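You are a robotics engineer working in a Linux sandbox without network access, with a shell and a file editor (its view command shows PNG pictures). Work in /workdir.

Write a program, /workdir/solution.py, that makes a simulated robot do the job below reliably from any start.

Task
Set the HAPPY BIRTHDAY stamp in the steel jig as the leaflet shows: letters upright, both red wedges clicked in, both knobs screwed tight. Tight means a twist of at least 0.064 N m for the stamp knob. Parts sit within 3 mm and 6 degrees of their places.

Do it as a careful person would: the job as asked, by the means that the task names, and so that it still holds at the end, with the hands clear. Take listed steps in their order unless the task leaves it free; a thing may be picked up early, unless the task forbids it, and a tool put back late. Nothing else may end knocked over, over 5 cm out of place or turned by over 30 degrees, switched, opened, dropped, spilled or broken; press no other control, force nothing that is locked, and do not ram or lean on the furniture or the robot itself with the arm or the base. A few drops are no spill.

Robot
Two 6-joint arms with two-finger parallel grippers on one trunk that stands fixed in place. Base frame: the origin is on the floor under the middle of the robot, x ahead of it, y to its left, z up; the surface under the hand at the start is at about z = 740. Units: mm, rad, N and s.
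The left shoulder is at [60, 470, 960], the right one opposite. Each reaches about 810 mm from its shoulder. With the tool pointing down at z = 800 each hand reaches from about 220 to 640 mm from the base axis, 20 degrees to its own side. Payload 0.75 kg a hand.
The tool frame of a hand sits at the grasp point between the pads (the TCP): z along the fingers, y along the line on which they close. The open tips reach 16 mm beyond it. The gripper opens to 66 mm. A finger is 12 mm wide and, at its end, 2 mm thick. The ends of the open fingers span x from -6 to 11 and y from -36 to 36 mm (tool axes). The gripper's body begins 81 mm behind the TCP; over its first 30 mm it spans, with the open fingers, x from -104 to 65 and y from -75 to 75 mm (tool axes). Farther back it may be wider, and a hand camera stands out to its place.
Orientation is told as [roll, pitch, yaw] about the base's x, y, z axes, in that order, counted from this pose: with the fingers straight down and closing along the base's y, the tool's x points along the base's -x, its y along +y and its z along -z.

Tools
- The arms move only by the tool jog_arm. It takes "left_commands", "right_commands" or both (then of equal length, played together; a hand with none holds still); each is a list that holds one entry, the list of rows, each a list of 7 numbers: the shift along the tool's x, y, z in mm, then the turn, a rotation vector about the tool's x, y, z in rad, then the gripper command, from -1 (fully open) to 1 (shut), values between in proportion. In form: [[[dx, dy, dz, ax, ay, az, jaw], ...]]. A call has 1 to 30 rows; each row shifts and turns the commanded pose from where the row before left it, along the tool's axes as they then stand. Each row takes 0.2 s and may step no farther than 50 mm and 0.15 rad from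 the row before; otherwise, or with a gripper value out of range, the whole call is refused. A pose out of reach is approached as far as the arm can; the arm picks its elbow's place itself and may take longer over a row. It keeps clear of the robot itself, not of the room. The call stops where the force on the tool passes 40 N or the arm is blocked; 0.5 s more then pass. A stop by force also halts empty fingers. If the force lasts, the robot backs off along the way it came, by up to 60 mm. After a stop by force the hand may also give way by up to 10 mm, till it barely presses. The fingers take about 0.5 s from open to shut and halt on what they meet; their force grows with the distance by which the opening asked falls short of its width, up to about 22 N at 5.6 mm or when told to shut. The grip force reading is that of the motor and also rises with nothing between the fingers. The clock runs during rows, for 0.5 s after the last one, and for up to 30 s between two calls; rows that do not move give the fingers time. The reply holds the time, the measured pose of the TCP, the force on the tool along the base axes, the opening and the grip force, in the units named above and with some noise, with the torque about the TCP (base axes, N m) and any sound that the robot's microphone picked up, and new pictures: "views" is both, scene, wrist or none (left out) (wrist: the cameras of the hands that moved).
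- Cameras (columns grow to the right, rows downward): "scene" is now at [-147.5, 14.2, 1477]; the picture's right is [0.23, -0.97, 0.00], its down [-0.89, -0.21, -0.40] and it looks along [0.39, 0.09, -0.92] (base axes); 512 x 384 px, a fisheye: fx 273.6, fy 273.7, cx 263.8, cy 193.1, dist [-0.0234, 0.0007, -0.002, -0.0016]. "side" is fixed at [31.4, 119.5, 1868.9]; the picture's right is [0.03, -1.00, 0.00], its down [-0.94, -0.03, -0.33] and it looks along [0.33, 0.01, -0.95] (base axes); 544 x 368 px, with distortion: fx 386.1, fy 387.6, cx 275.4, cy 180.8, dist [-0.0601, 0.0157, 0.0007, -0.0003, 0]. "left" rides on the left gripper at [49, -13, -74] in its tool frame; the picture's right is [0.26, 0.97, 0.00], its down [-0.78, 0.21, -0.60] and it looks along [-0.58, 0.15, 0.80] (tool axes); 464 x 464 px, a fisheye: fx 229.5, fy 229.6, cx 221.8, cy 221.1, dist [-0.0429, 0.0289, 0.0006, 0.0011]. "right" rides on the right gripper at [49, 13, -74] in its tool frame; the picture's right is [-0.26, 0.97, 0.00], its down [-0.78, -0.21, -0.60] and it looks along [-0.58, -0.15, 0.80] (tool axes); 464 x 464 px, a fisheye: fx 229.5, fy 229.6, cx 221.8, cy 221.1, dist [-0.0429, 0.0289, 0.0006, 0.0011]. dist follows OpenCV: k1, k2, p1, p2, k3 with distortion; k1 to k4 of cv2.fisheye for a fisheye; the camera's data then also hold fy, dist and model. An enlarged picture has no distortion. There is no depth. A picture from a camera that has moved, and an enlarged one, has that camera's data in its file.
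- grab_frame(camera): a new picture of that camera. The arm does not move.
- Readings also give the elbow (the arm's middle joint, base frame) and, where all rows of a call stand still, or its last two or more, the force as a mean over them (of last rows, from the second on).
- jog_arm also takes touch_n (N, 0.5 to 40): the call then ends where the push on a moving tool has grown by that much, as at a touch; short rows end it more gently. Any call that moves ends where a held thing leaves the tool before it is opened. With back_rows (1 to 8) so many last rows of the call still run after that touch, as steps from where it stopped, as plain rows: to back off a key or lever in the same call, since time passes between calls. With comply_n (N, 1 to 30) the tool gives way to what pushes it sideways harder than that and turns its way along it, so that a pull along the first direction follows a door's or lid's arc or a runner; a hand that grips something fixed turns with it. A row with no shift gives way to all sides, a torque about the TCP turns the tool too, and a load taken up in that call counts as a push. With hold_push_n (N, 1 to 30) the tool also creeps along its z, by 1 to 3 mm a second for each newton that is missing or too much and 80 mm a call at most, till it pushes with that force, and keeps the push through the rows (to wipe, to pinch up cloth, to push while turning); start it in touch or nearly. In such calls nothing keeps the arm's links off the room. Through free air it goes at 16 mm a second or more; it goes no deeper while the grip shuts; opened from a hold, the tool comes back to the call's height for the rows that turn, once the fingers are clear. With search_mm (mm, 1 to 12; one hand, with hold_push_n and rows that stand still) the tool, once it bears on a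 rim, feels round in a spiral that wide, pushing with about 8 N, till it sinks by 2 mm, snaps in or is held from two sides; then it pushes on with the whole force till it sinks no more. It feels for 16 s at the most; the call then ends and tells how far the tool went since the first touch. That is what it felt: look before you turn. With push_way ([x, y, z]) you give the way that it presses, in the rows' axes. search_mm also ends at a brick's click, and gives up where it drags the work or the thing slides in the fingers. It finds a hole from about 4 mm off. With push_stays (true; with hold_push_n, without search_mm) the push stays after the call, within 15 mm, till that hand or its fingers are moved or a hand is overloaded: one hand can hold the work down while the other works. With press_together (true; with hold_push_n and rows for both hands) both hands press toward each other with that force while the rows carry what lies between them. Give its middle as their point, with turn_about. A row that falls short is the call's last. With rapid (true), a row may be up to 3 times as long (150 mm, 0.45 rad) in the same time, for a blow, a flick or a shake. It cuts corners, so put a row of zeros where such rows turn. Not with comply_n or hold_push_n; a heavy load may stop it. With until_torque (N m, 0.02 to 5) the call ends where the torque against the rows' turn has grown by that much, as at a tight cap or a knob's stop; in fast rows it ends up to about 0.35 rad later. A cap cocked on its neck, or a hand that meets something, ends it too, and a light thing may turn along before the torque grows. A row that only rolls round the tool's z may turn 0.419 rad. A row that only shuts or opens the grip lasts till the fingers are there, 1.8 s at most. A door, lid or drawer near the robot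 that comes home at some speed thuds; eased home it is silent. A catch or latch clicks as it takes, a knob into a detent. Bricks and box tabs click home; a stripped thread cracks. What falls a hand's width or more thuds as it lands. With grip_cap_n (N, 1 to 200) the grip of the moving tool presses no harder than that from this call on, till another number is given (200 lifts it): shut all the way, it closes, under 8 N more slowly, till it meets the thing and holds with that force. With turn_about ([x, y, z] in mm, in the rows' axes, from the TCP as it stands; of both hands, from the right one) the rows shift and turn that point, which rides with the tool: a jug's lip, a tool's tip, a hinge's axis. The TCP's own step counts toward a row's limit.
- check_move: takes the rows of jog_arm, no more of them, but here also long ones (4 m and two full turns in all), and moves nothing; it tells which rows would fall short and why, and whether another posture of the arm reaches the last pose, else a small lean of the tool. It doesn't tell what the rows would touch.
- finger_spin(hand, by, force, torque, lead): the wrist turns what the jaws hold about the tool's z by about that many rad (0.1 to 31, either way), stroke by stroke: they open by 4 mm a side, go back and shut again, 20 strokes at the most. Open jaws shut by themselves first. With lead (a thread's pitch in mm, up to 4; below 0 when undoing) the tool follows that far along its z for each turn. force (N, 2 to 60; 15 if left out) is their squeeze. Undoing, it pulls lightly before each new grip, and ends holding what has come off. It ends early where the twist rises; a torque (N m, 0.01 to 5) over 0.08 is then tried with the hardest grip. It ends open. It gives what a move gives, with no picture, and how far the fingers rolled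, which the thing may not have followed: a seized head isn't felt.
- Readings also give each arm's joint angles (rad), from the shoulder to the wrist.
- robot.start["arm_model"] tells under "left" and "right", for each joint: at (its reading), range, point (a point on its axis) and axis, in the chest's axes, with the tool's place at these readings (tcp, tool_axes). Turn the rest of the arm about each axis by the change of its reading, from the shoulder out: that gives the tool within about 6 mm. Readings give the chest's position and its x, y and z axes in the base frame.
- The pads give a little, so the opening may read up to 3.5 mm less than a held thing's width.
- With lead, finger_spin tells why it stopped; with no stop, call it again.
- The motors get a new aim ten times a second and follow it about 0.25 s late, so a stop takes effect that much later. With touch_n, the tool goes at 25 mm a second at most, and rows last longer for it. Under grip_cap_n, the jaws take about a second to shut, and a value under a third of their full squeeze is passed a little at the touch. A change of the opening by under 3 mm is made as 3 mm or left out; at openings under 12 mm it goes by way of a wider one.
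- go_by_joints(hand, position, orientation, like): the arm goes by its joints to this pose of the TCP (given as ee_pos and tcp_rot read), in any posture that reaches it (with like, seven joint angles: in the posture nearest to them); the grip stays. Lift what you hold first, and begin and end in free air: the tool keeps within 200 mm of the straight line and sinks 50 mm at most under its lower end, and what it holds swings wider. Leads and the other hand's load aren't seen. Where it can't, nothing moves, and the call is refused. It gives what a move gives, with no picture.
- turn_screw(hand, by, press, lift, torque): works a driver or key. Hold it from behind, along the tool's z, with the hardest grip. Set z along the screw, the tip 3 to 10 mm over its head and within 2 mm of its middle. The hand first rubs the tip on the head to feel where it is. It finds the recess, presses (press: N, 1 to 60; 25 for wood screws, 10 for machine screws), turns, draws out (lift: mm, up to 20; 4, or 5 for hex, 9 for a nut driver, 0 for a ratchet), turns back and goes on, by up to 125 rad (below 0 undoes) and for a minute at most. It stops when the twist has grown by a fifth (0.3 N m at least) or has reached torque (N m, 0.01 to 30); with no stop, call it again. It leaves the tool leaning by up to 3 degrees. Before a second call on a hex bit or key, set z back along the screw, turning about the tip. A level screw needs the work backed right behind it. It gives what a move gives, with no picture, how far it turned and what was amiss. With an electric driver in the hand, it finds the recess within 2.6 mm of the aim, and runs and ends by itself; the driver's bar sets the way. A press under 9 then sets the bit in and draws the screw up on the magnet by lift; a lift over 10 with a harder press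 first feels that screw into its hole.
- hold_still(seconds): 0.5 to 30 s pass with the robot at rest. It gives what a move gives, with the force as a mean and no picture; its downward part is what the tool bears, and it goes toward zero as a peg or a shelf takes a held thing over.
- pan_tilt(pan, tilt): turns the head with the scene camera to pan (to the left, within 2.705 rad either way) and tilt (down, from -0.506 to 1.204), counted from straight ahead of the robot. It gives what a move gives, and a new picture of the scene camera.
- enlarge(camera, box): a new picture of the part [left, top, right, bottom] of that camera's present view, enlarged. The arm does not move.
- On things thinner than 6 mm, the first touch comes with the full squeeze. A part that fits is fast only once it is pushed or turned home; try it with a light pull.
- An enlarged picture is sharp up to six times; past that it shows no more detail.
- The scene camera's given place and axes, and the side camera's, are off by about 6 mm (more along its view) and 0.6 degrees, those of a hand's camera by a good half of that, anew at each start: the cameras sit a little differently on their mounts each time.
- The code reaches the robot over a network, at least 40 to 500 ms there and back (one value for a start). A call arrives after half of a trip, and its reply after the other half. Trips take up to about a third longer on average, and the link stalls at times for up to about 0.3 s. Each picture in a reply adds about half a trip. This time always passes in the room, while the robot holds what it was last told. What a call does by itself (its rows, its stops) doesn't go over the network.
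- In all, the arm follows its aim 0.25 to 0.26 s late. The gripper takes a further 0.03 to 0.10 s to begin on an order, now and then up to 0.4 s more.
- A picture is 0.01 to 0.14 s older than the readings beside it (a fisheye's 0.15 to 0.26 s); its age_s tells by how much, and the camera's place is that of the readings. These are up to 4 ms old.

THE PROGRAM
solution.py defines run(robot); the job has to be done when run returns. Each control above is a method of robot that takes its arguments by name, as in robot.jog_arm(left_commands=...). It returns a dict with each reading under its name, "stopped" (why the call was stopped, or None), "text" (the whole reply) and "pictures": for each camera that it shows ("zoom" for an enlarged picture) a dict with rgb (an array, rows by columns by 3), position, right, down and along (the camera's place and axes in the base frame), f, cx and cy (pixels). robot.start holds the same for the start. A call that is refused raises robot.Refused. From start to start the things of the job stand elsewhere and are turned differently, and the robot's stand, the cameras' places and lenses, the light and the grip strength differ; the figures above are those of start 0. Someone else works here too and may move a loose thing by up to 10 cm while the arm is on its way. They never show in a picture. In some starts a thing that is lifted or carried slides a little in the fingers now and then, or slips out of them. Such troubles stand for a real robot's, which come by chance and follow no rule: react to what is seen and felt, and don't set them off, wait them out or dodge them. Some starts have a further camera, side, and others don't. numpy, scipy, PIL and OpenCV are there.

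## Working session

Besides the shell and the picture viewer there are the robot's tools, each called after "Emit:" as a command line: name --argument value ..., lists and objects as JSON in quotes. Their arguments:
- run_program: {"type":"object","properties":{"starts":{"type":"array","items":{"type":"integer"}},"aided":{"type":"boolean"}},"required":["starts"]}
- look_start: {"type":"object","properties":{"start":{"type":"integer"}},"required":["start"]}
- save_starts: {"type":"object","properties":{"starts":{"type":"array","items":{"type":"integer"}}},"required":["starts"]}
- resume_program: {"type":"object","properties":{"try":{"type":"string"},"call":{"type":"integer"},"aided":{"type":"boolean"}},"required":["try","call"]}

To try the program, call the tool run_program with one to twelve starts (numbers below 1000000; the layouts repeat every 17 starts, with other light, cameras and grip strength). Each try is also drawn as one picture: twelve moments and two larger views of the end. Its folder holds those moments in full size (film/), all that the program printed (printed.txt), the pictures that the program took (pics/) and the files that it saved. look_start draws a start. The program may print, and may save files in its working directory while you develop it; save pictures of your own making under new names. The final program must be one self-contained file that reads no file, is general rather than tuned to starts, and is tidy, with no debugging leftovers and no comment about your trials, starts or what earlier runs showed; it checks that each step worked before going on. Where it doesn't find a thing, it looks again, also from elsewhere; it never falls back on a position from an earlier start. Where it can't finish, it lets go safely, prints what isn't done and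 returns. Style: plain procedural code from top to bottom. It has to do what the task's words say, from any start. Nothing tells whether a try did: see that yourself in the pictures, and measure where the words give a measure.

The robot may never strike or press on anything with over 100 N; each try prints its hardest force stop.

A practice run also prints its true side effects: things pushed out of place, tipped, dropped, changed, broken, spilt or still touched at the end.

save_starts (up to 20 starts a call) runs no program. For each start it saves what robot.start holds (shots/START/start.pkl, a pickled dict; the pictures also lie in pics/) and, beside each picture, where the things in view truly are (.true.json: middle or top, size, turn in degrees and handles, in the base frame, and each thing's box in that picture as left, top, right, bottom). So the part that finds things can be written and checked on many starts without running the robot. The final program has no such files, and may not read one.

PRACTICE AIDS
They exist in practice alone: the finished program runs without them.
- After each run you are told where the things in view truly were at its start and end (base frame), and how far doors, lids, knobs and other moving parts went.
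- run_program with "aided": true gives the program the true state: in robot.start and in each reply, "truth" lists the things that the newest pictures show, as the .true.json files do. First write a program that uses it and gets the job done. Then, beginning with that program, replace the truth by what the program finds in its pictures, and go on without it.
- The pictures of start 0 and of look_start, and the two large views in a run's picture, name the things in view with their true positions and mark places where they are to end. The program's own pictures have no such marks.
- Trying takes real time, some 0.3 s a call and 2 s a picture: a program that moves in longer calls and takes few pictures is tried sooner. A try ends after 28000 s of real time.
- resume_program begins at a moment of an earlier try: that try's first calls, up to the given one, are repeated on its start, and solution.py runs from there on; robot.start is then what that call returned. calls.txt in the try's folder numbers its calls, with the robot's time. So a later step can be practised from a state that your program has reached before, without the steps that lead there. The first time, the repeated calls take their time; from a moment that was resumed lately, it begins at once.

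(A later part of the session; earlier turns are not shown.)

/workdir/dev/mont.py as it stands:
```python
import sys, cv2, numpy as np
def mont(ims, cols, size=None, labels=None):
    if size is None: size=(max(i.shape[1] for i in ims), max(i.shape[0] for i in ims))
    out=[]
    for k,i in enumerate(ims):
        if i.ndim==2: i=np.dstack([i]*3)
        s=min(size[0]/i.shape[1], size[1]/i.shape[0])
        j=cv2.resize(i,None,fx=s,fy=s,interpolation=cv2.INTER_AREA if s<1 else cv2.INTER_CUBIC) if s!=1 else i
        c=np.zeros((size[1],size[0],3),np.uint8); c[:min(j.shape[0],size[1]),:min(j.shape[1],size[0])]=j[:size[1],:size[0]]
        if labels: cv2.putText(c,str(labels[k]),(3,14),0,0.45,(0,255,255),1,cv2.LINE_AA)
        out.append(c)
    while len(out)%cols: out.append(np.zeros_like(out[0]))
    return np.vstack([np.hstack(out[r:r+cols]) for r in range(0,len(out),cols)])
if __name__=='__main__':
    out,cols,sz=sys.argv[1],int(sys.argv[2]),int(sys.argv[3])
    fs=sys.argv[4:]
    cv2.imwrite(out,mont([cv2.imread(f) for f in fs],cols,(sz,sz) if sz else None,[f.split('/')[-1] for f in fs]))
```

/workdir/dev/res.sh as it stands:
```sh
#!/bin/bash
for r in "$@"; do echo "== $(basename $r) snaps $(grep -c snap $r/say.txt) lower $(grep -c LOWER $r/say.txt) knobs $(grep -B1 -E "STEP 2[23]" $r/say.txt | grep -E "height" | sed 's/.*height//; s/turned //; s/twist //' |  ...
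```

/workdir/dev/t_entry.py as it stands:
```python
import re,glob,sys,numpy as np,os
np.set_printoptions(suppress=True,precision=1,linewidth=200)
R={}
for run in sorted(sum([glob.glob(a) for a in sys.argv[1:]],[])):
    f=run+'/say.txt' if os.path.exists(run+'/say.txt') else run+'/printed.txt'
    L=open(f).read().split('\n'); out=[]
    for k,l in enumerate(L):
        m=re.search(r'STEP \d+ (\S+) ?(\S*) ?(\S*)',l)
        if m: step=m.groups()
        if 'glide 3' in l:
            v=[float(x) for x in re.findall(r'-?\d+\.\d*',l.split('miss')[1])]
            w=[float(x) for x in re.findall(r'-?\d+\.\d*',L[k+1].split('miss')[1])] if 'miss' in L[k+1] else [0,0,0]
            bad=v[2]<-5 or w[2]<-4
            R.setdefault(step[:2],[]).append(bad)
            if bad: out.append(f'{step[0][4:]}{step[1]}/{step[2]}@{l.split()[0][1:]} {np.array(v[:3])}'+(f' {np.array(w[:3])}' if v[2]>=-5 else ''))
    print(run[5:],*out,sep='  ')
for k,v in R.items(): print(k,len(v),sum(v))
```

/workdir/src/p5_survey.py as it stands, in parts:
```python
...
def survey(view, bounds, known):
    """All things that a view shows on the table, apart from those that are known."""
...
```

Emit:
run_program --starts '[145,146,147,148,149,150,151,152,153,154,155,156]'

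```text
start 145: the program ran to its end; ended at 3099 s after 1423 calls; force stops 0; side effects: none; picture: runs/032_start145/film.png
truly, at the start (base frame, mm): stamp frame middle [630.0, -318.0, 754.0], turned -86.0 degrees; flower stamp middle [653.0, 30.0, 758.0], turned -113.0 degrees; letter h stamp middle [362.0, -306.0, 758.0], turned 66.0 degrees; letter a stamp middle [741.0, -389.0, 758.0], turned -27.0 degrees; letter p stamp middle [412.0, 42.0, 758.0], turned -111.0 degrees; letter p stamp middle [523.0, 417.0, 758.0], turned 38.0 degrees; letter y stamp middle [456.0, 404.0, 758.0], turned -94.0 degrees; flower stamp middle [542.0, -309.0, 758.0], turned 45.0 degrees; letter b stamp middle [590.0, 32.0, 758.0], turned 102.0 degrees; letter i stamp middle [273.0, 342.0, 758.0], turned -104.0 degrees; letter r stamp middle [346.0, 239.0, 758.0], turned 178.0 degrees; letter t stamp middle [545.0, 312.0, 758.0], turned 87.0 degrees; letter h stamp middle [592.0, 206.0, 758.0], turned -155.0 degrees; letter d stamp middle [758.0, 275.0, 758.0], turned 171.0 degrees; letter a stamp middle [393.0, -383.0, 758.0], turned 105.0 degrees; letter y stamp middle [391.0, 92.0, 758.0], turned -59.0 degrees
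truly, at the end (base frame, mm): stamp frame middle [502.0, -33.0, 762.0], turned -90.0 degrees; flower stamp middle [523.0, -78.0, 766.0], turned -90.0 degrees; letter h stamp middle [523.0, 6.0, 766.0], turned -90.0 degrees; letter a stamp middle [481.0, -66.0, 766.0], turned -90.0 degrees; letter p stamp middle [523.0, -26.0, 766.0], turned -90.0 degrees; letter p stamp middle [523.0, -42.0, 766.0], turned -90.0 degrees; letter y stamp middle [523.0, -58.0, 766.0], turned -90.0 degrees; flower stamp middle [523.0, 26.0, 766.0], turned 90.0 degrees; letter b stamp middle [481.0, 30.0, 766.0], turned -90.0 degrees; letter i stamp middle [481.0, 14.0, 766.0], turned -90.0 degrees; letter r stamp middle [481.0, -2.0, 766.0], turned -90.0 degrees; letter t stamp middle [481.0, -18.0, 766.0], turned -90.0 degrees; letter h stamp middle [481.0, -34.0, 766.0], turned -90.0 degrees; letter d stamp middle [481.0, -50.0, 766.0], turned -90.0 degrees; letter a stamp middle [523.0, -10.0, 766.0], turned -90.0 degrees; letter y stamp middle [481.0, -82.0, 766.0], turned -90.0 degrees

start 146: the program ran to its end; ended at 3203 s after 1244 calls; force stops 0; side effects: none; picture: runs/032_start146/film.png
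truly, at the start (base frame, mm): stamp frame middle [573.0, -237.0, 754.0], turned -90.0 degrees; flower stamp middle [266.0, 183.0, 758.0], turned -179.0 degrees; letter h stamp middle [382.0, -35.0, 758.0], turned 119.0 degrees; letter a stamp middle [546.0, -405.0, 758.0], turned 134.0 degrees; letter p stamp middle [621.0, 151.0, 758.0], turned -122.0 degrees; letter p stamp middle [599.0, 293.0, 758.0], turned -178.0 degrees; letter y stamp middle [374.0, 72.0, 758.0], turned 36.0 degrees; flower stamp middle [523.0, 36.0, 758.0], turned -70.0 degrees; letter b stamp middle [253.0, -274.0, 758.0], turned 177.0 degrees; letter i stamp middle [571.0, 123.0, 758.0], turned 8.0 degrees; letter r stamp middle [556.0, 353.0, 758.0], turned -80.0 degrees; letter t stamp middle [612.0, 349.0, 758.0], turned -16.0 degrees; letter h stamp middle [588.0, -90.0, 758.0], turned 101.0 degrees; letter d stamp middle [329.0, 148.0, 758.0], turned -35.0 degrees; letter a stamp middle [374.0, -403.0, 758.0], turned 19.0 degrees; letter y stamp middle [472.0, -212.0, 758.0], turned 118.0 degrees
truly, at the end (base frame, mm): stamp frame middle [452.0, -33.0, 762.0], turned -90.0 degrees; flower stamp middle [473.0, 26.0, 766.0], turned -90.0 degrees; letter h stamp middle [473.0, 6.0, 766.0], turned -90.0 degrees; letter a stamp middle [473.0, -10.0, 766.0], turned -90.0 degrees; letter p stamp middle [473.0, -42.0, 766.0], turned -90.0 degrees; letter p stamp middle [473.0, -26.0, 766.0], turned -90.0 degrees; letter y stamp middle [431.0, -82.0, 766.0], turned -90.0 degrees; flower stamp middle [473.0, -78.0, 766.0], turned -90.0 degrees; letter b stamp middle [431.0, 30.0, 766.0], turned -90.0 degrees; letter i stamp middle [431.0, 14.0, 766.0], turned -90.0 degrees; letter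 r stamp middle [431.0, -2.0, 766.0], turned -90.0 degrees; letter t stamp middle [431.0, -18.0, 766.0], turned -90.0 degrees; letter h stamp middle [431.0, -34.0, 766.0], turned -90.0 degrees; letter d stamp middle [431.0, -50.0, 766.0], turned -90.0 degrees; letter a stamp middle [431.0, -66.0, 766.0], turned -90.0 degrees; letter y stamp middle [473.0, -58.0, 766.0], turned -90.0 degrees

start 147: the program ran to its end; ended at 2599 s after 1294 calls; force stops 0; side effects: none; picture: runs/032_start147/film.png
truly, at the start (base frame, mm): stamp frame middle [688.0, -412.0, 754.0], turned 34.0 degrees; flower stamp middle [605.0, -51.0, 758.0], turned 96.0 degrees; letter h stamp middle [428.0, -342.0, 758.0], turned -165.0 degrees; letter a stamp middle [495.0, -430.0, 758.0], turned 76.0 degrees; letter p stamp middle [578.0, 218.0, 758.0], turned -76.0 degrees; letter p stamp middle [409.0, -114.0, 758.0], turned 36.0 degrees; letter y stamp middle [569.0, -3.0, 758.0], turned 156.0 degrees; flower stamp middle [656.0, -270.0, 758.0], turned 85.0 degrees; letter b stamp middle [421.0, -394.0, 758.0], turned -125.0 degrees; letter i stamp middle [356.0, 6.0, 758.0], turned -23.0 degrees; letter r stamp middle [541.0, 355.0, 758.0], turned 137.0 degrees; letter t stamp middle [347.0, 198.0, 758.0], turned 60.0 degrees; letter h stamp middle [647.0, 109.0, 758.0], turned 127.0 degrees; letter d stamp middle [623.0, -10.0, 758.0], turned -142.0 degrees; letter a stamp middle [621.0, -161.0, 758.0], turned -29.0 degrees; letter y stamp middle [621.0, 280.0, 758.0], turned 39.0 degrees
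truly, at the end (base frame, mm): stamp frame middle [502.0, -83.0, 762.0], turned -90.0 degrees; flower stamp middle [523.0, -128.0, 766.0], turned 90.0 degrees; letter h stamp middle [523.0, -44.0, 766.0], turned -90.0 degrees; letter a stamp middle [523.0, -60.0, 766.0], turned -90.0 degrees; letter p stamp middle [523.0, -92.0, 766.0], turned -90.0 degrees; letter p stamp middle [523.0, -76.0, 766.0], turned -90.0 degrees; letter y stamp middle [523.0, -108.0, 766.0], turned -90.0 degrees; flower stamp middle [523.0, -24.0, 766.0], turned 90.0 degrees; letter b stamp middle [481.0, -20.0, 766.0], turned -90.0 degrees; letter i stamp middle [481.0, -36.0, 766.0], turned -90.0 degrees; letter r stamp middle [481.0, -52.0, 766.0], turned -90.0 degrees; letter t stamp middle [481.0, -68.0, 766.0], turned -90.0 degrees; letter h stamp middle [481.0, -84.0, 766.0], turned -90.0 degrees; letter d stamp middle [481.0, -100.0, 766.0], turned -90.0 degrees; letter a stamp middle [481.0, -116.0, 766.0], turned -90.0 degrees; letter y stamp middle [481.0, -132.0, 766.0], turned -90.0 degrees

start 148: the program ran to its end; ended at 2573 s after 1218 calls; force stops 0; side effects: none; picture: runs/032_start148/film.png
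truly, at the start (base frame, mm): stamp frame middle [301.0, -78.0, 754.0], turned 110.0 degrees; flower stamp middle [364.0, 226.0, 758.0], turned -90.0 degrees; letter h stamp middle [552.0, -128.0, 758.0], turned 3.0 degrees; letter a stamp middle [588.0, -98.0, 758.0], turned -101.0 degrees; letter p stamp middle [449.0, 444.0, 758.0], turned 34.0 degrees; letter p stamp middle [546.0, 385.0, 758.0], turned 95.0 degrees; letter y stamp middle [480.0, 104.0, 758.0], turned 94.0 degrees; flower stamp middle [602.0, 11.0, 758.0], turned -176.0 degrees; letter b stamp middle [467.0, -403.0, 758.0], turned -63.0 degrees; letter i stamp middle [527.0, 58.0, 758.0], turned -170.0 degrees; letter r stamp middle [298.0, 78.0, 758.0], turned -14.0 degrees; letter t stamp middle [619.0, 314.0, 758.0], turned 27.0 degrees; letter h stamp middle [663.0, 339.0, 758.0], turned 143.0 degrees; letter d stamp middle [423.0, 321.0, 758.0], turned 24.0 degrees; letter a stamp middle [422.0, -225.0, 758.0], turned -54.0 degrees; letter y stamp middle [571.0, 61.0, 758.0], turned -86.0 degrees
truly, at the end (base frame, mm): stamp frame middle [452.0, -33.0, 762.0], turned -90.0 degrees; flower stamp middle [473.0, 26.0, 766.0], turned 90.0 degrees; letter h stamp middle [473.0, 6.0, 766.0], turned -90.0 degrees; letter a stamp middle [431.0, -66.0, 766.0], turned -90.0 degrees; letter p stamp middle [473.0, -42.0, 766.0], turned -90.0 degrees; letter p stamp middle [473.0, -26.0, 766.0], turned -90.0 degrees; letter y stamp middle [473.0, -58.0, 766.0], turned -90.0 degrees; flower stamp middle [473.0, -78.0, 766.0], turned -90.0 degrees; letter b stamp middle [431.0, 30.0, 766.0], turned -90.0 degrees; letter i stamp middle [431.0, 14.0, 766.0], turned -90.0 degrees; letter r stamp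 middle [431.0, -2.0, 766.0], turned -90.0 degrees; letter t stamp middle [431.0, -18.0, 766.0], turned -90.0 degrees; letter h stamp middle [431.0, -34.0, 766.0], turned -90.0 degrees; letter d stamp middle [431.0, -50.0, 766.0], turned -90.0 degrees; letter a stamp middle [473.0, -10.0, 766.0], turned -90.0 degrees; letter y stamp middle [431.0, -82.0, 766.0], turned -90.0 degrees

start 149: the program ran to its end; ended at 2235 s after 895 calls; force stops 0; side effects: none; picture: runs/032_start149/film.png
truly, at the start (base frame, mm): stamp frame middle [557.0, -285.0, 754.0], turned -107.0 degrees; flower stamp middle [326.0, 247.0, 758.0], turned 2.0 degrees; letter h stamp middle [323.0, -221.0, 758.0], turned 120.0 degrees; letter a stamp middle [300.0, -100.0, 758.0], turned -73.0 degrees; letter p stamp middle [404.0, 163.0, 758.0], turned -145.0 degrees; letter p stamp middle [577.0, 409.0, 758.0], turned 92.0 degrees; letter y stamp middle [638.0, 262.0, 758.0], turned 90.0 degrees; flower stamp middle [552.0, 38.0, 758.0], turned -4.0 degrees; letter b stamp middle [377.0, -287.0, 758.0], turned -38.0 degrees; letter i stamp middle [563.0, 212.0, 758.0], turned -113.0 degrees; letter r stamp middle [378.0, 240.0, 758.0], turned 64.0 degrees; letter t stamp middle [589.0, 269.0, 758.0], turned 82.0 degrees; letter h stamp middle [458.0, 317.0, 758.0], turned 32.0 degrees; letter d stamp middle [327.0, 357.0, 758.0], turned 128.0 degrees; letter a stamp middle [400.0, -391.0, 758.0], turned -64.0 degrees; letter y stamp middle [527.0, 149.0, 758.0], turned 176.0 degrees
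truly, at the end (base frame, mm): stamp frame middle [452.0, -33.0, 762.0], turned -90.0 degrees; flower stamp middle [473.0, 27.0, 766.0], turned 90.0 degrees; letter h stamp middle [473.0, 7.0, 766.0], turned -90.0 degrees; letter a stamp middle [431.0, -65.0, 766.0], turned -90.0 degrees; letter p stamp middle [473.0, -25.0, 766.0], turned -90.0 degrees; letter p stamp middle [473.0, -41.0, 766.0], turned -90.0 degrees; letter y stamp middle [431.0, -82.0, 766.0], turned -90.0 degrees; flower stamp middle [473.0, -77.0, 766.0], turned -90.0 degrees; letter b stamp middle [431.0, 31.0, 766.0], turned -90.0 degrees; letter i stamp middle [431.0, 15.0, 766.0], turned -90.0 degrees; letter r stamp middle [431.0, -1.0, 766.0], turned -90.0 degrees; letter t stamp middle [431.0, -17.0, 766.0], turned -90.0 degrees; letter h stamp middle [431.0, -33.0, 766.0], turned -90.0 degrees; letter d stamp middle [431.0, -49.0, 766.0], turned -90.0 degrees; letter a stamp middle [473.0, -9.0, 766.0], turned -90.0 degrees; letter y stamp middle [473.0, -57.0, 766.0], turned -90.0 degrees
Stopped because the wedge cannot be reached. Not done: clicking the wedge in after BIRTHDAY; screwing the left knob tight; screwing the right knob tight; leaving the spare stamps as they were; checking the rows

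start 150: the program ran to its end; ended at 3139 s after 1263 calls; force stops 0; side effects: none; picture: runs/032_start150/film.png
truly, at the start (base frame, mm): stamp frame middle [621.0, -349.0, 754.0], turned -163.0 degrees; flower stamp middle [479.0, 308.0, 758.0], turned -39.0 degrees; letter h stamp middle [382.0, -61.0, 758.0], turned 100.0 degrees; letter a stamp middle [423.0, -472.0, 758.0], turned -163.0 degrees; letter p stamp middle [304.0, 218.0, 758.0], turned -104.0 degrees; letter p stamp middle [661.0, 366.0, 758.0], turned 114.0 degrees; letter y stamp middle [385.0, 102.0, 758.0], turned -50.0 degrees; flower stamp middle [324.0, -95.0, 758.0], turned 135.0 degrees; letter b stamp middle [373.0, 0.0, 758.0], turned 134.0 degrees; letter i stamp middle [368.0, 293.0, 758.0], turned -166.0 degrees; letter r stamp middle [353.0, 227.0, 758.0], turned 135.0 degrees; letter t stamp middle [685.0, 261.0, 758.0], turned 179.0 degrees; letter h stamp middle [605.0, 247.0, 758.0], turned 96.0 degrees; letter d stamp middle [575.0, 192.0, 758.0], turned 78.0 degrees; letter a stamp middle [554.0, 29.0, 758.0], turned 118.0 degrees; letter y stamp middle [434.0, 348.0, 758.0], turned -93.0 degrees
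truly, at the end (base frame, mm): stamp frame middle [452.0, -33.0, 762.0], turned -90.0 degrees; flower stamp middle [473.0, -78.0, 766.0], turned -90.0 degrees; letter h stamp middle [473.0, 6.0, 766.0], turned -90.0 degrees; letter a stamp middle [473.0, -10.0, 766.0], turned -90.0 degrees; letter p stamp middle [473.0, -26.0, 766.0], turned -90.0 degrees; letter p stamp middle [473.0, -42.0, 766.0], turned -90.0 degrees; letter y stamp middle [431.0, -82.0, 766.0], turned -90.0 degrees; flower stamp middle [473.0, 26.0, 766.0], turned 90.0 degrees; letter b stamp middle [431.0, 30.0, 766.0], turned -90.0 degrees; letter i stamp middle [431.0, 14.0, 766.0], turned -90.0 degrees; letter r stamp middle [431.0, -2.0, 766.0], turned -90.0 degrees; letter t stamp middle [431.0, -18.0, 766.0], turned -90.0 degrees; letter h stamp middle [431.0, -34.0, 766.0], turned -90.0 degrees; letter d stamp middle [431.0, -50.0, 766.0], turned -90.0 degrees; letter a stamp middle [431.0, -66.0, 766.0], turned -90.0 degrees; letter y stamp middle [473.0, -58.0, 766.0], turned -90.0 degrees

start 151: the program ran to its end; ended at 2541 s after 491 calls; force stops 0; side effects: none; picture: runs/032_start151/film.png
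truly, at the start (base frame, mm): stamp frame middle [596.0, -265.0, 754.0], turned -94.0 degrees; flower stamp middle [615.0, 38.0, 758.0], turned -171.0 degrees; letter h stamp middle [473.0, -255.0, 758.0], turned -101.0 degrees; letter a stamp middle [371.0, -66.0, 758.0], turned -31.0 degrees; letter p stamp middle [324.0, 342.0, 758.0], turned -38.0 degrees; letter p stamp middle [369.0, 177.0, 758.0], turned 64.0 degrees; letter y stamp middle [531.0, 414.0, 758.0], turned -92.0 degrees; flower stamp middle [346.0, -150.0, 758.0], turned 104.0 degrees; letter b stamp middle [520.0, 8.0, 758.0], turned 106.0 degrees; letter i stamp middle [335.0, 254.0, 758.0], turned 65.0 degrees; letter r stamp middle [548.0, 351.0, 758.0], turned 94.0 degrees; letter t stamp middle [603.0, -112.0, 758.0], turned -61.0 degrees; letter h stamp middle [379.0, 64.0, 758.0], turned 164.0 degrees; letter d stamp middle [444.0, 328.0, 758.0], turned -7.0 degrees; letter a stamp middle [586.0, -13.0, 758.0], turned -34.0 degrees; letter y stamp middle [490.0, 259.0, 758.0], turned -82.0 degrees
truly, at the end (base frame, mm): stamp frame middle [596.0, -265.0, 754.0], turned -94.0 degrees; flower stamp middle [615.0, 38.0, 758.0], turned -171.0 degrees; letter h stamp middle [473.0, -255.0, 758.0], turned -101.0 degrees; letter a stamp middle [371.0, -66.0, 758.0], turned -31.0 degrees; letter p stamp middle [324.0, 342.0, 758.0], turned -38.0 degrees; letter p stamp middle [369.0, 177.0, 758.0], turned 64.0 degrees; letter y stamp middle [531.0, 414.0, 758.0], turned -92.0 degrees; flower stamp middle [346.0, -150.0, 758.0], turned 104.0 degrees; letter b stamp middle [520.0, 8.0, 758.0], turned 106.0 degrees; letter i stamp middle [335.0, 254.0, 758.0], turned 65.0 degrees; letter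 r stamp middle [548.0, 351.0, 758.0], turned 94.0 degrees; letter t stamp middle [605.0, -115.0, 758.0], turned -64.0 degrees; letter h stamp middle [379.0, 64.0, 758.0], turned 164.0 degrees; letter d stamp middle [444.0, 328.0, 758.0], turned -7.0 degrees; letter a stamp middle [586.0, -13.0, 758.0], turned -34.0 degrees; letter y stamp middle [490.0, 259.0, 758.0], turned -82.0 degrees
Stopped because the stamp cannot be reached. Not done: getting the parts within reach; putting the frame into the jig; setting * in *HAPPY*; setting H in *HAPPY*; setting A in *HAPPY*; setting P in *HAPPY*; setting P in *HAPPY*; setting Y in *HAPPY*; setting * in *HAPPY*; setting B in BIRTHDAY; setting I in BIRTHDAY; setting R in BIRTHDAY; setting T in BIRTHDAY; setting H in BIRTHDAY; setting D in BIRTHDAY; setting A in BIRTHDAY; setting Y in BIRTHDAY; clicking the wedge in after *HAPPY*; clicking the wedge in after BIRTHDAY; screwing the left knob tight; screwing the right knob tight; leaving the spare stamps as they were; checking the rows

start 152: the program ran to its end; ended at 2901 s after 1285 calls; force stops 0; side effects: none; picture: runs/032_start152/film.png
truly, at the start (base frame, mm): stamp frame middle [712.0, -343.0, 754.0], turned -163.0 degrees; flower stamp middle [586.0, 55.0, 758.0], turned 127.0 degrees; letter h stamp middle [296.0, -411.0, 758.0], turned -103.0 degrees; letter a stamp middle [449.0, -240.0, 758.0], turned 47.0 degrees; letter p stamp middle [510.0, 318.0, 758.0], turned 47.0 degrees; letter p stamp middle [591.0, 145.0, 758.0], turned 16.0 degrees; letter y stamp middle [381.0, 217.0, 758.0], turned -141.0 degrees; flower stamp middle [578.0, -69.0, 758.0], turned -90.0 degrees; letter b stamp middle [420.0, -95.0, 758.0],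 turned 131.0 degrees; letter i stamp middle [588.0, -9.0, 758.0], turned 107.0 degrees; letter r stamp middle [657.0, 130.0, 758.0], turned -120.0 degrees; letter t stamp middle [562.0, 216.0, 758.0], turned 25.0 degrees; letter h stamp middle [485.0, 114.0, 758.0], turned -118.0 degrees; letter d stamp middle [685.0, 252.0, 758.0], turned -154.0 degrees; letter a stamp middle [458.0, -401.0, 758.0], turned 128.0 degrees; letter y stamp middle [601.0, -137.0, 758.0], turned -69.0 degrees
truly, at the end (base frame, mm): stamp frame middle [502.0, -83.0, 762.0], turned -90.0 degrees; flower stamp middle [523.0, -128.0, 766.0], turned 90.0 degrees; letter h stamp middle [523.0, -44.0, 766.0], turned -90.0 degrees; letter a stamp middle [481.0, -116.0, 766.0], turned -90.0 degrees; letter p stamp middle [523.0, -76.0, 766.0], turned -90.0 degrees; letter p stamp middle [523.0, -92.0, 766.0], turned -90.0 degrees; letter y stamp middle [523.0, -108.0, 766.0], turned -90.0 degrees; flower stamp middle [523.0, -24.0, 766.0], turned -90.0 degrees; letter b stamp middle [481.0, -20.0, 766.0], turned -90.0 degrees; letter i stamp middle [481.0, -36.0, 766.0], turned -90.0 degrees; letter r stamp middle [481.0, -52.0, 766.0], turned -90.0 degrees; letter t stamp middle [481.0, -68.0, 766.0], turned -90.0 degrees; letter h stamp middle [481.0, -84.0, 766.0], turned -90.0 degrees; letter d stamp middle [481.0, -100.0, 766.0], turned -90.0 degrees; letter a stamp middle [523.0, -60.0, 766.0], turned -90.0 degrees; letter y stamp middle [481.0, -132.0, 766.0], turned -90.0 degrees

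start 153: the program ran to its end; ended at 2505 s after 1171 calls; force stops 0; side effects: none; picture: runs/032_start153/film.png
truly, at the start (base frame, mm): stamp frame middle [587.0, -183.0, 754.0], turned -84.0 degrees; flower stamp middle [552.0, 87.0, 758.0], turned 15.0 degrees; letter h stamp middle [320.0, -451.0, 758.0], turned -106.0 degrees; letter a stamp middle [310.0, -364.0, 758.0], turned -36.0 degrees; letter p stamp middle [341.0, -79.0, 758.0], turned -2.0 degrees; letter p stamp middle [457.0, 260.0, 758.0], turned -176.0 degrees; letter y stamp middle [511.0, 238.0, 758.0], turned -146.0 degrees; flower stamp middle [476.0, -264.0, 758.0], turned 123.0 degrees; letter b stamp middle [419.0, -237.0, 758.0], turned 132.0 degrees; letter i stamp middle [612.0, 127.0, 758.0], turned 81.0 degrees; letter r stamp middle [651.0, 182.0, 758.0], turned -177.0 degrees; letter t stamp middle [404.0, 212.0, 758.0], turned 139.0 degrees; letter h stamp middle [390.0, 154.0, 758.0], turned -175.0 degrees; letter d stamp middle [642.0, 353.0, 758.0], turned 180.0 degrees; letter a stamp middle [535.0, -1.0, 758.0], turned -170.0 degrees; letter y stamp middle [608.0, 50.0, 758.0], turned 114.0 degrees
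truly, at the end (base frame, mm): stamp frame middle [452.0, -33.0, 762.0], turned -90.0 degrees; flower stamp middle [473.0, -79.0, 766.0], turned -90.0 degrees; letter h stamp middle [473.0, 6.0, 766.0], turned -90.0 degrees; letter a stamp middle [473.0, -10.0, 766.0], turned -90.0 degrees; letter p stamp middle [473.0, -26.0, 766.0], turned -90.0 degrees; letter p stamp middle [473.0, -42.0, 766.0], turned -90.0 degrees; letter y stamp middle [473.0, -58.0, 766.0], turned -90.0 degrees; flower stamp middle [473.0, 26.0, 766.0], turned 90.0 degrees; letter b stamp middle [431.0, 30.0, 766.0], turned -90.0 degrees; letter i stamp middle [431.0, 14.0, 766.0], turned -90.0 degrees; letter r stamp middle [431.0, -2.0, 766.0], turned -90.0 degrees; letter t stamp middle [431.0, -18.0, 766.0], turned -90.0 degrees; letter h stamp middle [431.0, -34.0, 766.0], turned -90.0 degrees; letter d stamp middle [431.0, -50.0, 766.0], turned -90.0 degrees; letter a stamp middle [431.0, -66.0, 766.0], turned -90.0 degrees; letter y stamp middle [431.0, -83.0, 766.0], turned -90.0 degrees

start 154: the program ran to its end; ended at 2506 s after 1136 calls; force stops 0; side effects: none; picture: runs/032_start154/film.png
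truly, at the start (base frame, mm): stamp frame middle [708.0, -394.0, 754.0], turned 169.0 degrees; flower stamp middle [557.0, 21.0, 758.0], turned -134.0 degrees; letter h stamp middle [318.0, 57.0, 758.0], turned 23.0 degrees; letter a stamp middle [534.0, -59.0, 758.0], turned 4.0 degrees; letter p stamp middle [565.0, 69.0, 758.0], turned 3.0 degrees; letter p stamp middle [384.0, 74.0, 758.0], turned -133.0 degrees; letter y stamp middle [615.0, 307.0, 758.0], turned 155.0 degrees; flower stamp middle [337.0, -359.0, 758.0], turned 55.0 degrees; letter b stamp middle [610.0, -201.0, 758.0], turned -135.0 degrees; letter i stamp middle [337.0, 172.0, 758.0], turned -41.0 degrees; letter r stamp middle [388.0, 255.0, 758.0], turned 89.0 degrees; letter t stamp middle [428.0, 288.0, 758.0], turned 75.0 degrees; letter h stamp middle [344.0, 428.0, 758.0], turned 141.0 degrees; letter d stamp middle [585.0, 363.0, 758.0], turned 112.0 degrees; letter a stamp middle [514.0, 131.0, 758.0], turned -34.0 degrees; letter y stamp middle [520.0, 87.0, 758.0], turned -153.0 degrees
truly, at the end (base frame, mm): stamp frame middle [452.0, -33.0, 762.0], turned -90.0 degrees; flower stamp middle [473.0, -78.0, 766.0], turned -90.0 degrees; letter h stamp middle [473.0, 6.0, 766.0], turned -90.0 degrees; letter a stamp middle [431.0, -66.0, 766.0], turned -90.0 degrees; letter p stamp middle [473.0, -42.0, 766.0], turned -90.0 degrees; letter p stamp middle [473.0, -26.0, 766.0], turned -90.0 degrees; letter y stamp middle [473.0, -58.0, 766.0], turned -90.0 degrees; flower stamp middle [473.0, 26.0, 766.0], turned -90.0 degrees; letter b stamp middle [431.0, 30.0, 766.0], turned -90.0 degrees; letter i stamp middle [431.0, 14.0, 766.0], turned -90.0 degrees; letter r stamp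 middle [431.0, -2.0, 766.0], turned -90.0 degrees; letter t stamp middle [431.0, -18.0, 766.0], turned -90.0 degrees; letter h stamp middle [431.0, -34.0, 766.0], turned -90.0 degrees; letter d stamp middle [431.0, -50.0, 766.0], turned -90.0 degrees; letter a stamp middle [473.0, -10.0, 766.0], turned -90.0 degrees; letter y stamp middle [431.0, -82.0, 766.0], turned -90.0 degrees

start 155: the program ran to its end; ended at 2869 s after 1250 calls; force stops 0; side effects: none; picture: runs/032_start155/film.png
truly, at the start (base frame, mm): stamp frame middle [286.0, -66.0, 754.0], turned 89.0 degrees; flower stamp middle [552.0, 401.0, 758.0], turned -178.0 degrees; letter h stamp middle [474.0, -254.0, 758.0], turned -151.0 degrees; letter a stamp middle [514.0, -206.0, 758.0], turned 161.0 degrees; letter p stamp middle [316.0, 138.0, 758.0], turned 150.0 degrees; letter p stamp middle [575.0, 259.0, 758.0], turned 165.0 degrees; letter y stamp middle [520.0, 6.0, 758.0], turned 162.0 degrees; flower stamp middle [369.0, -324.0, 758.0], turned 67.0 degrees; letter b stamp middle [423.0, -319.0, 758.0], turned -124.0 degrees; letter i stamp middle [630.0, 250.0, 758.0], turned -159.0 degrees; letter r stamp middle [438.0, 289.0, 758.0], turned -3.0 degrees; letter t stamp middle [346.0, 278.0, 758.0], turned 30.0 degrees; letter h stamp middle [552.0, -98.0, 758.0], turned 143.0 degrees; letter d stamp middle [618.0, 113.0, 758.0], turned -124.0 degrees; letter a stamp middle [498.0, -412.0, 758.0], turned -137.0 degrees; letter y stamp middle [571.0, 99.0, 758.0], turned 54.0 degrees
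truly, at the end (base frame, mm): stamp frame middle [452.0, -33.0, 762.0], turned -90.0 degrees; flower stamp middle [473.0, -78.0, 766.0], turned 90.0 degrees; letter h stamp middle [473.0, 6.0, 766.0], turned -90.0 degrees; letter a stamp middle [473.0, -10.0, 766.0], turned -90.0 degrees; letter p stamp middle [473.0, -26.0, 766.0], turned -90.0 degrees; letter p stamp middle [473.0, -42.0, 766.0], turned -90.0 degrees; letter y stamp middle [431.0, -82.0, 766.0], turned -90.0 degrees; flower stamp middle [473.0, 26.0, 766.0], turned -90.0 degrees; letter b stamp middle [431.0, 30.0, 766.0], turned -90.0 degrees; letter i stamp middle [431.0, 14.0, 766.0], turned -90.0 degrees; letter r stamp middle [431.0, -2.0, 766.0], turned -90.0 degrees; letter t stamp middle [431.0, -18.0, 766.0], turned -90.0 degrees; letter h stamp middle [431.0, -34.0, 766.0], turned -90.0 degrees; letter d stamp middle [431.0, -50.0, 766.0], turned -90.0 degrees; letter a stamp middle [431.0, -66.0, 766.0], turned -90.0 degrees; letter y stamp middle [473.0, -58.0, 766.0], turned -90.0 degrees

start 156: the program ran to its end; ended at 2555 s after 1182 calls; force stops 0; side effects: none; picture: runs/032_start156/film.png
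truly, at the start (base frame, mm): stamp frame middle [616.0, -330.0, 754.0], turned -98.0 degrees; flower stamp middle [652.0, 257.0, 758.0], turned 88.0 degrees; letter h stamp middle [289.0, -391.0, 758.0], turned 62.0 degrees; letter a stamp middle [517.0, -53.0, 758.0], turned 14.0 degrees; letter p stamp middle [613.0, 357.0, 758.0], turned -153.0 degrees; letter p stamp middle [714.0, 210.0, 758.0], turned -100.0 degrees; letter y stamp middle [394.0, 368.0, 758.0], turned -47.0 degrees; flower stamp middle [557.0, -108.0, 758.0], turned 162.0 degrees; letter b stamp middle [469.0, -447.0, 758.0], turned 154.0 degrees; letter i stamp middle [360.0, 102.0, 758.0], turned 81.0 degrees; letter r stamp middle [241.0, 188.0, 758.0], turned 118.0 degrees; letter t stamp middle [420.0, 196.0, 758.0], turned -26.0 degrees; letter h stamp middle [388.0, 11.0, 758.0], turned -173.0 degrees; letter d stamp middle [277.0, 55.0, 758.0], turned -139.0 degrees; letter a stamp middle [574.0, 57.0, 758.0], turned 129.0 degrees; letter y stamp middle [517.0, 109.0, 758.0], turned -132.0 degrees
truly, at the end (base frame, mm): stamp frame middle [452.0, -33.0, 762.0], turned -90.0 degrees; flower stamp middle [473.0, -78.0, 766.0], turned -90.0 degrees; letter h stamp middle [431.0, -34.0, 766.0], turned -90.0 degrees; letter a stamp middle [473.0, -10.0, 766.0], turned -90.0 degrees; letter p stamp middle [473.0, -26.0, 766.0], turned -90.0 degrees; letter p stamp middle [473.0, -42.0, 766.0], turned -90.0 degrees; letter y stamp middle [473.0, -58.0, 766.0], turned -90.0 degrees; flower stamp middle [473.0, 26.0, 766.0], turned -90.0 degrees; letter b stamp middle [431.0, 30.0, 766.0], turned -90.0 degrees; letter i stamp middle [431.0, 14.0, 766.0], turned -90.0 degrees; letter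 r stamp middle [431.0, -2.0, 766.0], turned -90.0 degrees; letter t stamp middle [431.0, -18.0, 766.0], turned -90.0 degrees; letter h stamp middle [473.0, 6.0, 766.0], turned -90.0 degrees; letter d stamp middle [431.0, -50.0, 766.0], turned -90.0 degrees; letter a stamp middle [431.0, -66.0, 766.0], turned -90.0 degrees; letter y stamp middle [431.0, -82.0, 766.0], turned -90.0 degrees
```

```bash
cd /workdir; N=7 dev/res.sh runs/032* | cut -c1-150; python3 dev/t_entry.py 'runs/032*' | grep -v "start[0-9]*$" | cut -c1-200
```

```text
== 032_start145 snaps 2 lower 1 knobs  15.99 38.8 0.19| 16.54 38.1 0.25| 
[81 222s]   MAKE ROOM wedge None
== 032_start146 snaps 2 lower 1 knobs  16.62 38.5 0.23| 16.11 38.8 0.20| 
== 032_start147 snaps 2 lower 1 knobs  16.34 37.9 0.23| 16.28 38.3 0.32| 
[166 414s] TROUBLE the right hand does not get where it is sent 
[839 1650s] TROUBLE the knob is not as it was seen 
== 032_start148 snaps 2 lower 2 knobs  16.47 38.6 0.35| 16.25 38.6 0.35| 
== 032_start149 snaps 1 lower 3 knobs  Stopped because the wedge cannot be reached. Not done: clicking the wedge in after BIRTHDAY; screwing the left 
[765 1669s] TROUBLE the wedge is not as it was seen 
[775 1688s]   MAKE ROOM wedge None
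[775 1688s] TROUBLE the wedge cannot be reached 
[793 1750s]   POSE wedge share 0.86 [634.56  -6.3  746.91] was [634.33  -5.4  746.55] axes z [ 1.   -0.   -0.02] cpu 21
[793 1750s]   MAKE ROOM wedge None
[793 1750s] TROUBLE the wedge cannot be reached 
[814 1843s]   POSE wedge share 0.68 [633.91  -5.31 747.88] was [634.33  -5.38 746.55] axes z [ 1.   -0.   -0.01] cpu 22
== 032_start150 snaps 2 lower 1 knobs  16.67 38.8 0.27| 16.27 38.7 0.24| 
[428 1058s] TROUBLE the stamp is not as it was seen 
[441 1091s]   POSE stamp share 0.81 [301.83 -23.18 758.46] was [302.19 -23.34 758.04] axes z [0. 0. 1.] cpu 51
[832 2011s] TROUBLE the wedge is not between the fingers 
== 032_start151 snaps 0 lower 0 knobs  Stopped because the stamp cannot be reached. Not done: getting the parts within reach; putting the frame into t
[85 253s] TROUBLE the knob is not as it was seen 
[101 298s]   POSE stamp share 0.36 [ 477.25 -140.13  748.55] was [ 490.09 -136.41  751.92] axes z [-0.64 -0.58  0.51] cpu 35
[131 439s]   POSE stamp share 0.45 [ 598.17 -103.61  766.22] was [ 615.62 -124.05  757.99] axes z [-0.15 -0.97 -0.2 ] cpu 42
[141 517s]   POSE stamp share 0.41 [610.5  -95.16 748.79] was [620.22 -95.   757.99] axes z [-0.99 -0.1  -0.04] cpu 46
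[155 597s]   POSE stamp share 0.54 [386.25  64.27 741.91] was [375.88  64.44 758.03] axes z [-0.9   0.43  0.  ] cpu 40
[161 652s]   MAKE ROOM stamp None
[161 652s] TROUBLE the stamp cannot be reached 
== 032_start152 snaps 2 lower 4 knobs  16.46 38.2 0.16| 16.55 38.5 0.25| 
== 032_start153 snaps 2 lower 1 knobs  14.52 38.7 0.16| 16.53 38.8 0.14| 
[986 2049s] TROUBLE the knob is not as it was seen 
[998 2069s]   POSE knob share 0.70 [287.76 -21.23 753.91] was [286.47 -20.56 753.51] axes z [-0.86 -0.5   0.1 ] cpu 25
== 032_start154 snaps 2 lower 1 knobs  15.77 38.9 0.16| 16.57 38.5 0.18| 
== 032_start155 snaps 2 lower 5 knobs  16.57 38.5 0.15| 16.26 38.9 0.21| 
[461 1010s] TROUBLE the stamp is not as it was seen 
[473 1035s]   POSE stamp share 0.63 [309.04 -83.83 750.15] was [299.21 -78.24 757.98] axes z [ 0.    1.   -0.02] cpu 50
== 032_start156 snaps 2 lower 7 knobs  16.44 38.6 0.25| 16.41 38.7 0.36| 
('set_stamp', '21.0') 77 0
('set_stamp', '-21.0') 88 0
('set_wedge', '21.0') 11 0
('set_wedge', '-21.0') 10 0
```

```bash
cd /workdir; cut -c1-190 runs/032_start151/say.txt | head -50
```

```text
[0 0s] STEP 1 calibrate
[10 10s] survey {'leaflet': 1, 'jig': 1, 'frame': 1, 'wedge': 2, 'knob': 2} **AABDEHHIKLPPRTYY []
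[72 205s] adjust 4 44 (array([-0.53,  0.09,  0.18,  1.55, -0.02,  0.82]), array([ 0.67,  4.58, -5.47]), array([0.22, 0.06, 0.01])) (array([ 0.15, -0.17,  0.42, -0.43,  0.58, -1.19]), array([
[75 228s] STEP 2 fetch_hemmed_in
[82 228s] survey {'leaflet': 1, 'jig': 1, 'frame': 1, 'wedge': 2, 'knob': 2} **AABDEHHIKLPPRTYY []
[82 228s] PLAN knob None [546. -63.] ('right', 'tilt 20', np.float64(46.0), 4.5, True, array([285., -22.]), 4.4)
[85 253s]   fit r knob share 0.05 [-2.05  3.33  0.06] [-0.   -0.   -2.72] z 11.9 w 66.0
[85 253s] TROUBLE the knob is not as it was seen 
[94 266s] survey {'leaflet': 0, 'jig': 0, 'frame': 1, 'wedge': 2, 'knob': 2} **AABDEHHIKLPPRYY []
[97 288s] survey {'leaflet': 0, 'jig': 0, 'frame': 0, 'wedge': 0, 'knob': 0} ?_ [('stamp', None, array([ 490., -136.,  752.]))]
[101 298s]   POSE stamp share 0.36 [ 477.25 -140.13  748.55] was [ 490.09 -136.41  751.92] axes z [-0.64 -0.58  0.51] cpu 35
[103 333s] survey {'leaflet': 0, 'jig': 0, 'frame': 0, 'wedge': 0, 'knob': 0}  []
[105 336s] survey {'leaflet': 0, 'jig': 0, 'frame': 0, 'wedge': 0, 'knob': 0}  []
[107 341s] survey {'leaflet': 0, 'jig': 0, 'frame': 0, 'wedge': 0, 'knob': 0}  []
[110 350s] survey {'leaflet': 0, 'jig': 0, 'frame': 0, 'wedge': 0, 'knob': 0}  []
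[112 353s] survey {'leaflet': 0, 'jig': 0, 'frame': 0, 'wedge': 0, 'knob': 0}  []
[115 362s] survey {'leaflet': 0, 'jig': 0, 'frame': 0, 'wedge': 0, 'knob': 0}  []
[119 381s] survey {'leaflet': 0, 'jig': 0, 'frame': 0, 'wedge': 0, 'knob': 0}  []
[121 388s] survey {'leaflet': 0, 'jig': 0, 'frame': 0, 'wedge': 0, 'knob': 0} ?? [('stamp', None, array([ 616., -124.,  758.])), ('stamp', None, array([620., -95., 758.]))]
[131 439s]   POSE stamp share 0.45 [ 598.17 -103.61  766.22] was [ 615.62 -124.05  757.99] axes z [-0.15 -0.97 -0.2 ] cpu 42
[141 517s]   POSE stamp share 0.41 [610.5  -95.16 748.79] was [620.22 -95.   757.99] axes z [-0.99 -0.1  -0.04] cpu 46
[147 570s] survey {'leaflet': 0, 'jig': 0, 'frame': 0, 'wedge': 0, 'knob': 0}  []
[149 575s] survey {'leaflet': 0, 'jig': 0, 'frame': 0, 'wedge': 0, 'knob': 0}  []
[155 597s]   POSE stamp share 0.54 [386.25  64.27 741.91] was [375.88  64.44 758.03] axes z [-0.9   0.43  0.  ] cpu 40
[161 652s]   READ None 0.00 [-0.9  -0.43 -0.  ]
[161 652s] PLAN stamp None [369.  70.] None
[161 652s]   MAKE ROOM stamp None
[161 652s] TROUBLE the stamp cannot be reached 
[170 666s] survey {'leaflet': 0, 'jig': 0, 'frame': 1, 'wedge': 2, 'knob': 2} **AABDEHHIKLPPRYY []
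[175 693s]   POSE stamp share 1.00 [415.12  54.84 727.21] was [386.25  64.27 741.91] axes z [-0.16 -0.79 -0.59] cpu 10
[179 717s]   READ None 0.00 [-0.16 -0.79 -0.59]
[179 717s] PLAN stamp None [422.  42.] None
[179 717s]   MAKE ROOM stamp None
[179 717s] TROUBLE the stamp cannot be reached 
[187 723s] survey {'leaflet': 0, 'jig': 0, 'frame': 1, 'wedge': 2, 'knob': 2} **AABDEHHIKLPPRYY []
[193 752s]   POSE stamp share 0.97 [405.45  59.81 731.29] was [415.12  54.84 727.21] axes z [ 0.84 -0.52 -0.17] cpu 19
[198 786s]   READ None 0.00 [ 0.84 -0.52 -0.17]
[198 786s] PLAN stamp None [406.  78.] None
[198 786s]   MAKE ROOM stamp None
[198 786s] TROUBLE the stamp cannot be reached 
[206 791s] survey {'leaflet': 0, 'jig': 0, 'frame': 1, 'wedge': 2, 'knob': 2} **AABDEHHIKLPPRYY []
[212 822s]   POSE stamp share 0.00 [429.45  56.81 716.29] was [405.45  59.81 731.29] axes z [ 0.84 -0.52 -0.17] cpu 1
[218 850s] survey {'leaflet': 0, 'jig': 0, 'frame': 0, 'wedge': 0, 'knob': 0} ?_ [('stamp', None, array([ 501., -139.,  750.]))]
[223 868s]   POSE stamp share 0.43 [ 499.25 -142.39  750.58] was [ 500.73 -139.05  749.96] axes z [ 0.43  0.9  -0.02] cpu 49
[225 902s] survey {'leaflet': 0, 'jig': 0, 'frame': 0, 'wedge': 0, 'knob': 0}  []
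[227 905s] survey {'leaflet': 0, 'jig': 0, 'frame': 0, 'wedge': 0, 'knob': 0}  []
[229 911s] survey {'leaflet': 0, 'jig': 0, 'frame': 0, 'wedge': 0, 'knob': 0}  []
[232 919s] survey {'leaflet': 0, 'jig': 0, 'frame': 0, 'wedge': 0, 'knob': 0}  []
[234 922s] survey {'leaflet': 0, 'jig': 0, 'frame': 0, 'wedge': 0, 'knob': 0}  []
[237 932s] survey {'leaflet': 0, 'jig': 0, 'frame': 0, 'wedge': 0, 'knob': 0}  []
```

```bash
cd /workdir; ls runs/032_start151/v0*.jpg | head -32 | xargs -n1 basename | tr '\n' ' '; python3 - <<'E'
import cv2,glob,numpy as np
r='runs/032_start151/'
a=cv2.imread(glob.glob(r+'v0082*survey.jpg')[0]); b=cv2.imread(glob.glob(r+'v0094*survey.jpg')[0])
print(a.shape)
c=np.hstack([cv2.resize(x[250:520,860:1230],None,fx=1.7,fy=1.7) for x in (a,b)])
cv2.imwrite('/tmp/a.png',c)
E
python3 dev/mont.py /tmp/b.png 4 320 runs/032_start151/v0121* runs/032_start151/v0131* runs/032_start151/v0141* runs/032_start151/v0155* runs/032_start151/v0097*; ls runs/032_start149/v07[6-9]* | xargs -n1 basename | tr '\n' ' '
```

```text
v0010_001_survey.jpg v0082_002_survey.jpg v0085_003_knob.jpg v0094_004_survey.jpg v0097_005_survey.jpg v0101_006_pose.jpg v0101_007_pose.jpg v0103_008_survey.jpg v0105_009_survey.jpg v0107_010_survey.jpg v0110_011_survey.jpg v0112_012_survey.jpg v0115_013_survey.jpg v0119_014_survey.jpg v0121_015_survey.jpg v0131_016_pose.jpg v0131_017_pose.jpg v0141_018_pose.jpg v0141_019_pose.jpg v0147_020_survey.jpg v0149_021_survey.jpg v0155_022_pose.jpg v0155_023_pose.jpg v0170_024_survey.jpg v0175_025_pose.jpg v0175_026_pose.jpg v0187_027_survey.jpg v0193_028_pose.jpg v0193_029_pose.jpg v0206_030_survey.jpg v0212_031_pose.jpg v0212_032_pose.jpg (900, 1800, 3)
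v0765_186_wedge.jpg v0765_187_wedge.jpg v0775_188_survey.jpg v0782_189_survey.jpg v0793_190_pose.jpg v0793_191_pose.jpg 
```

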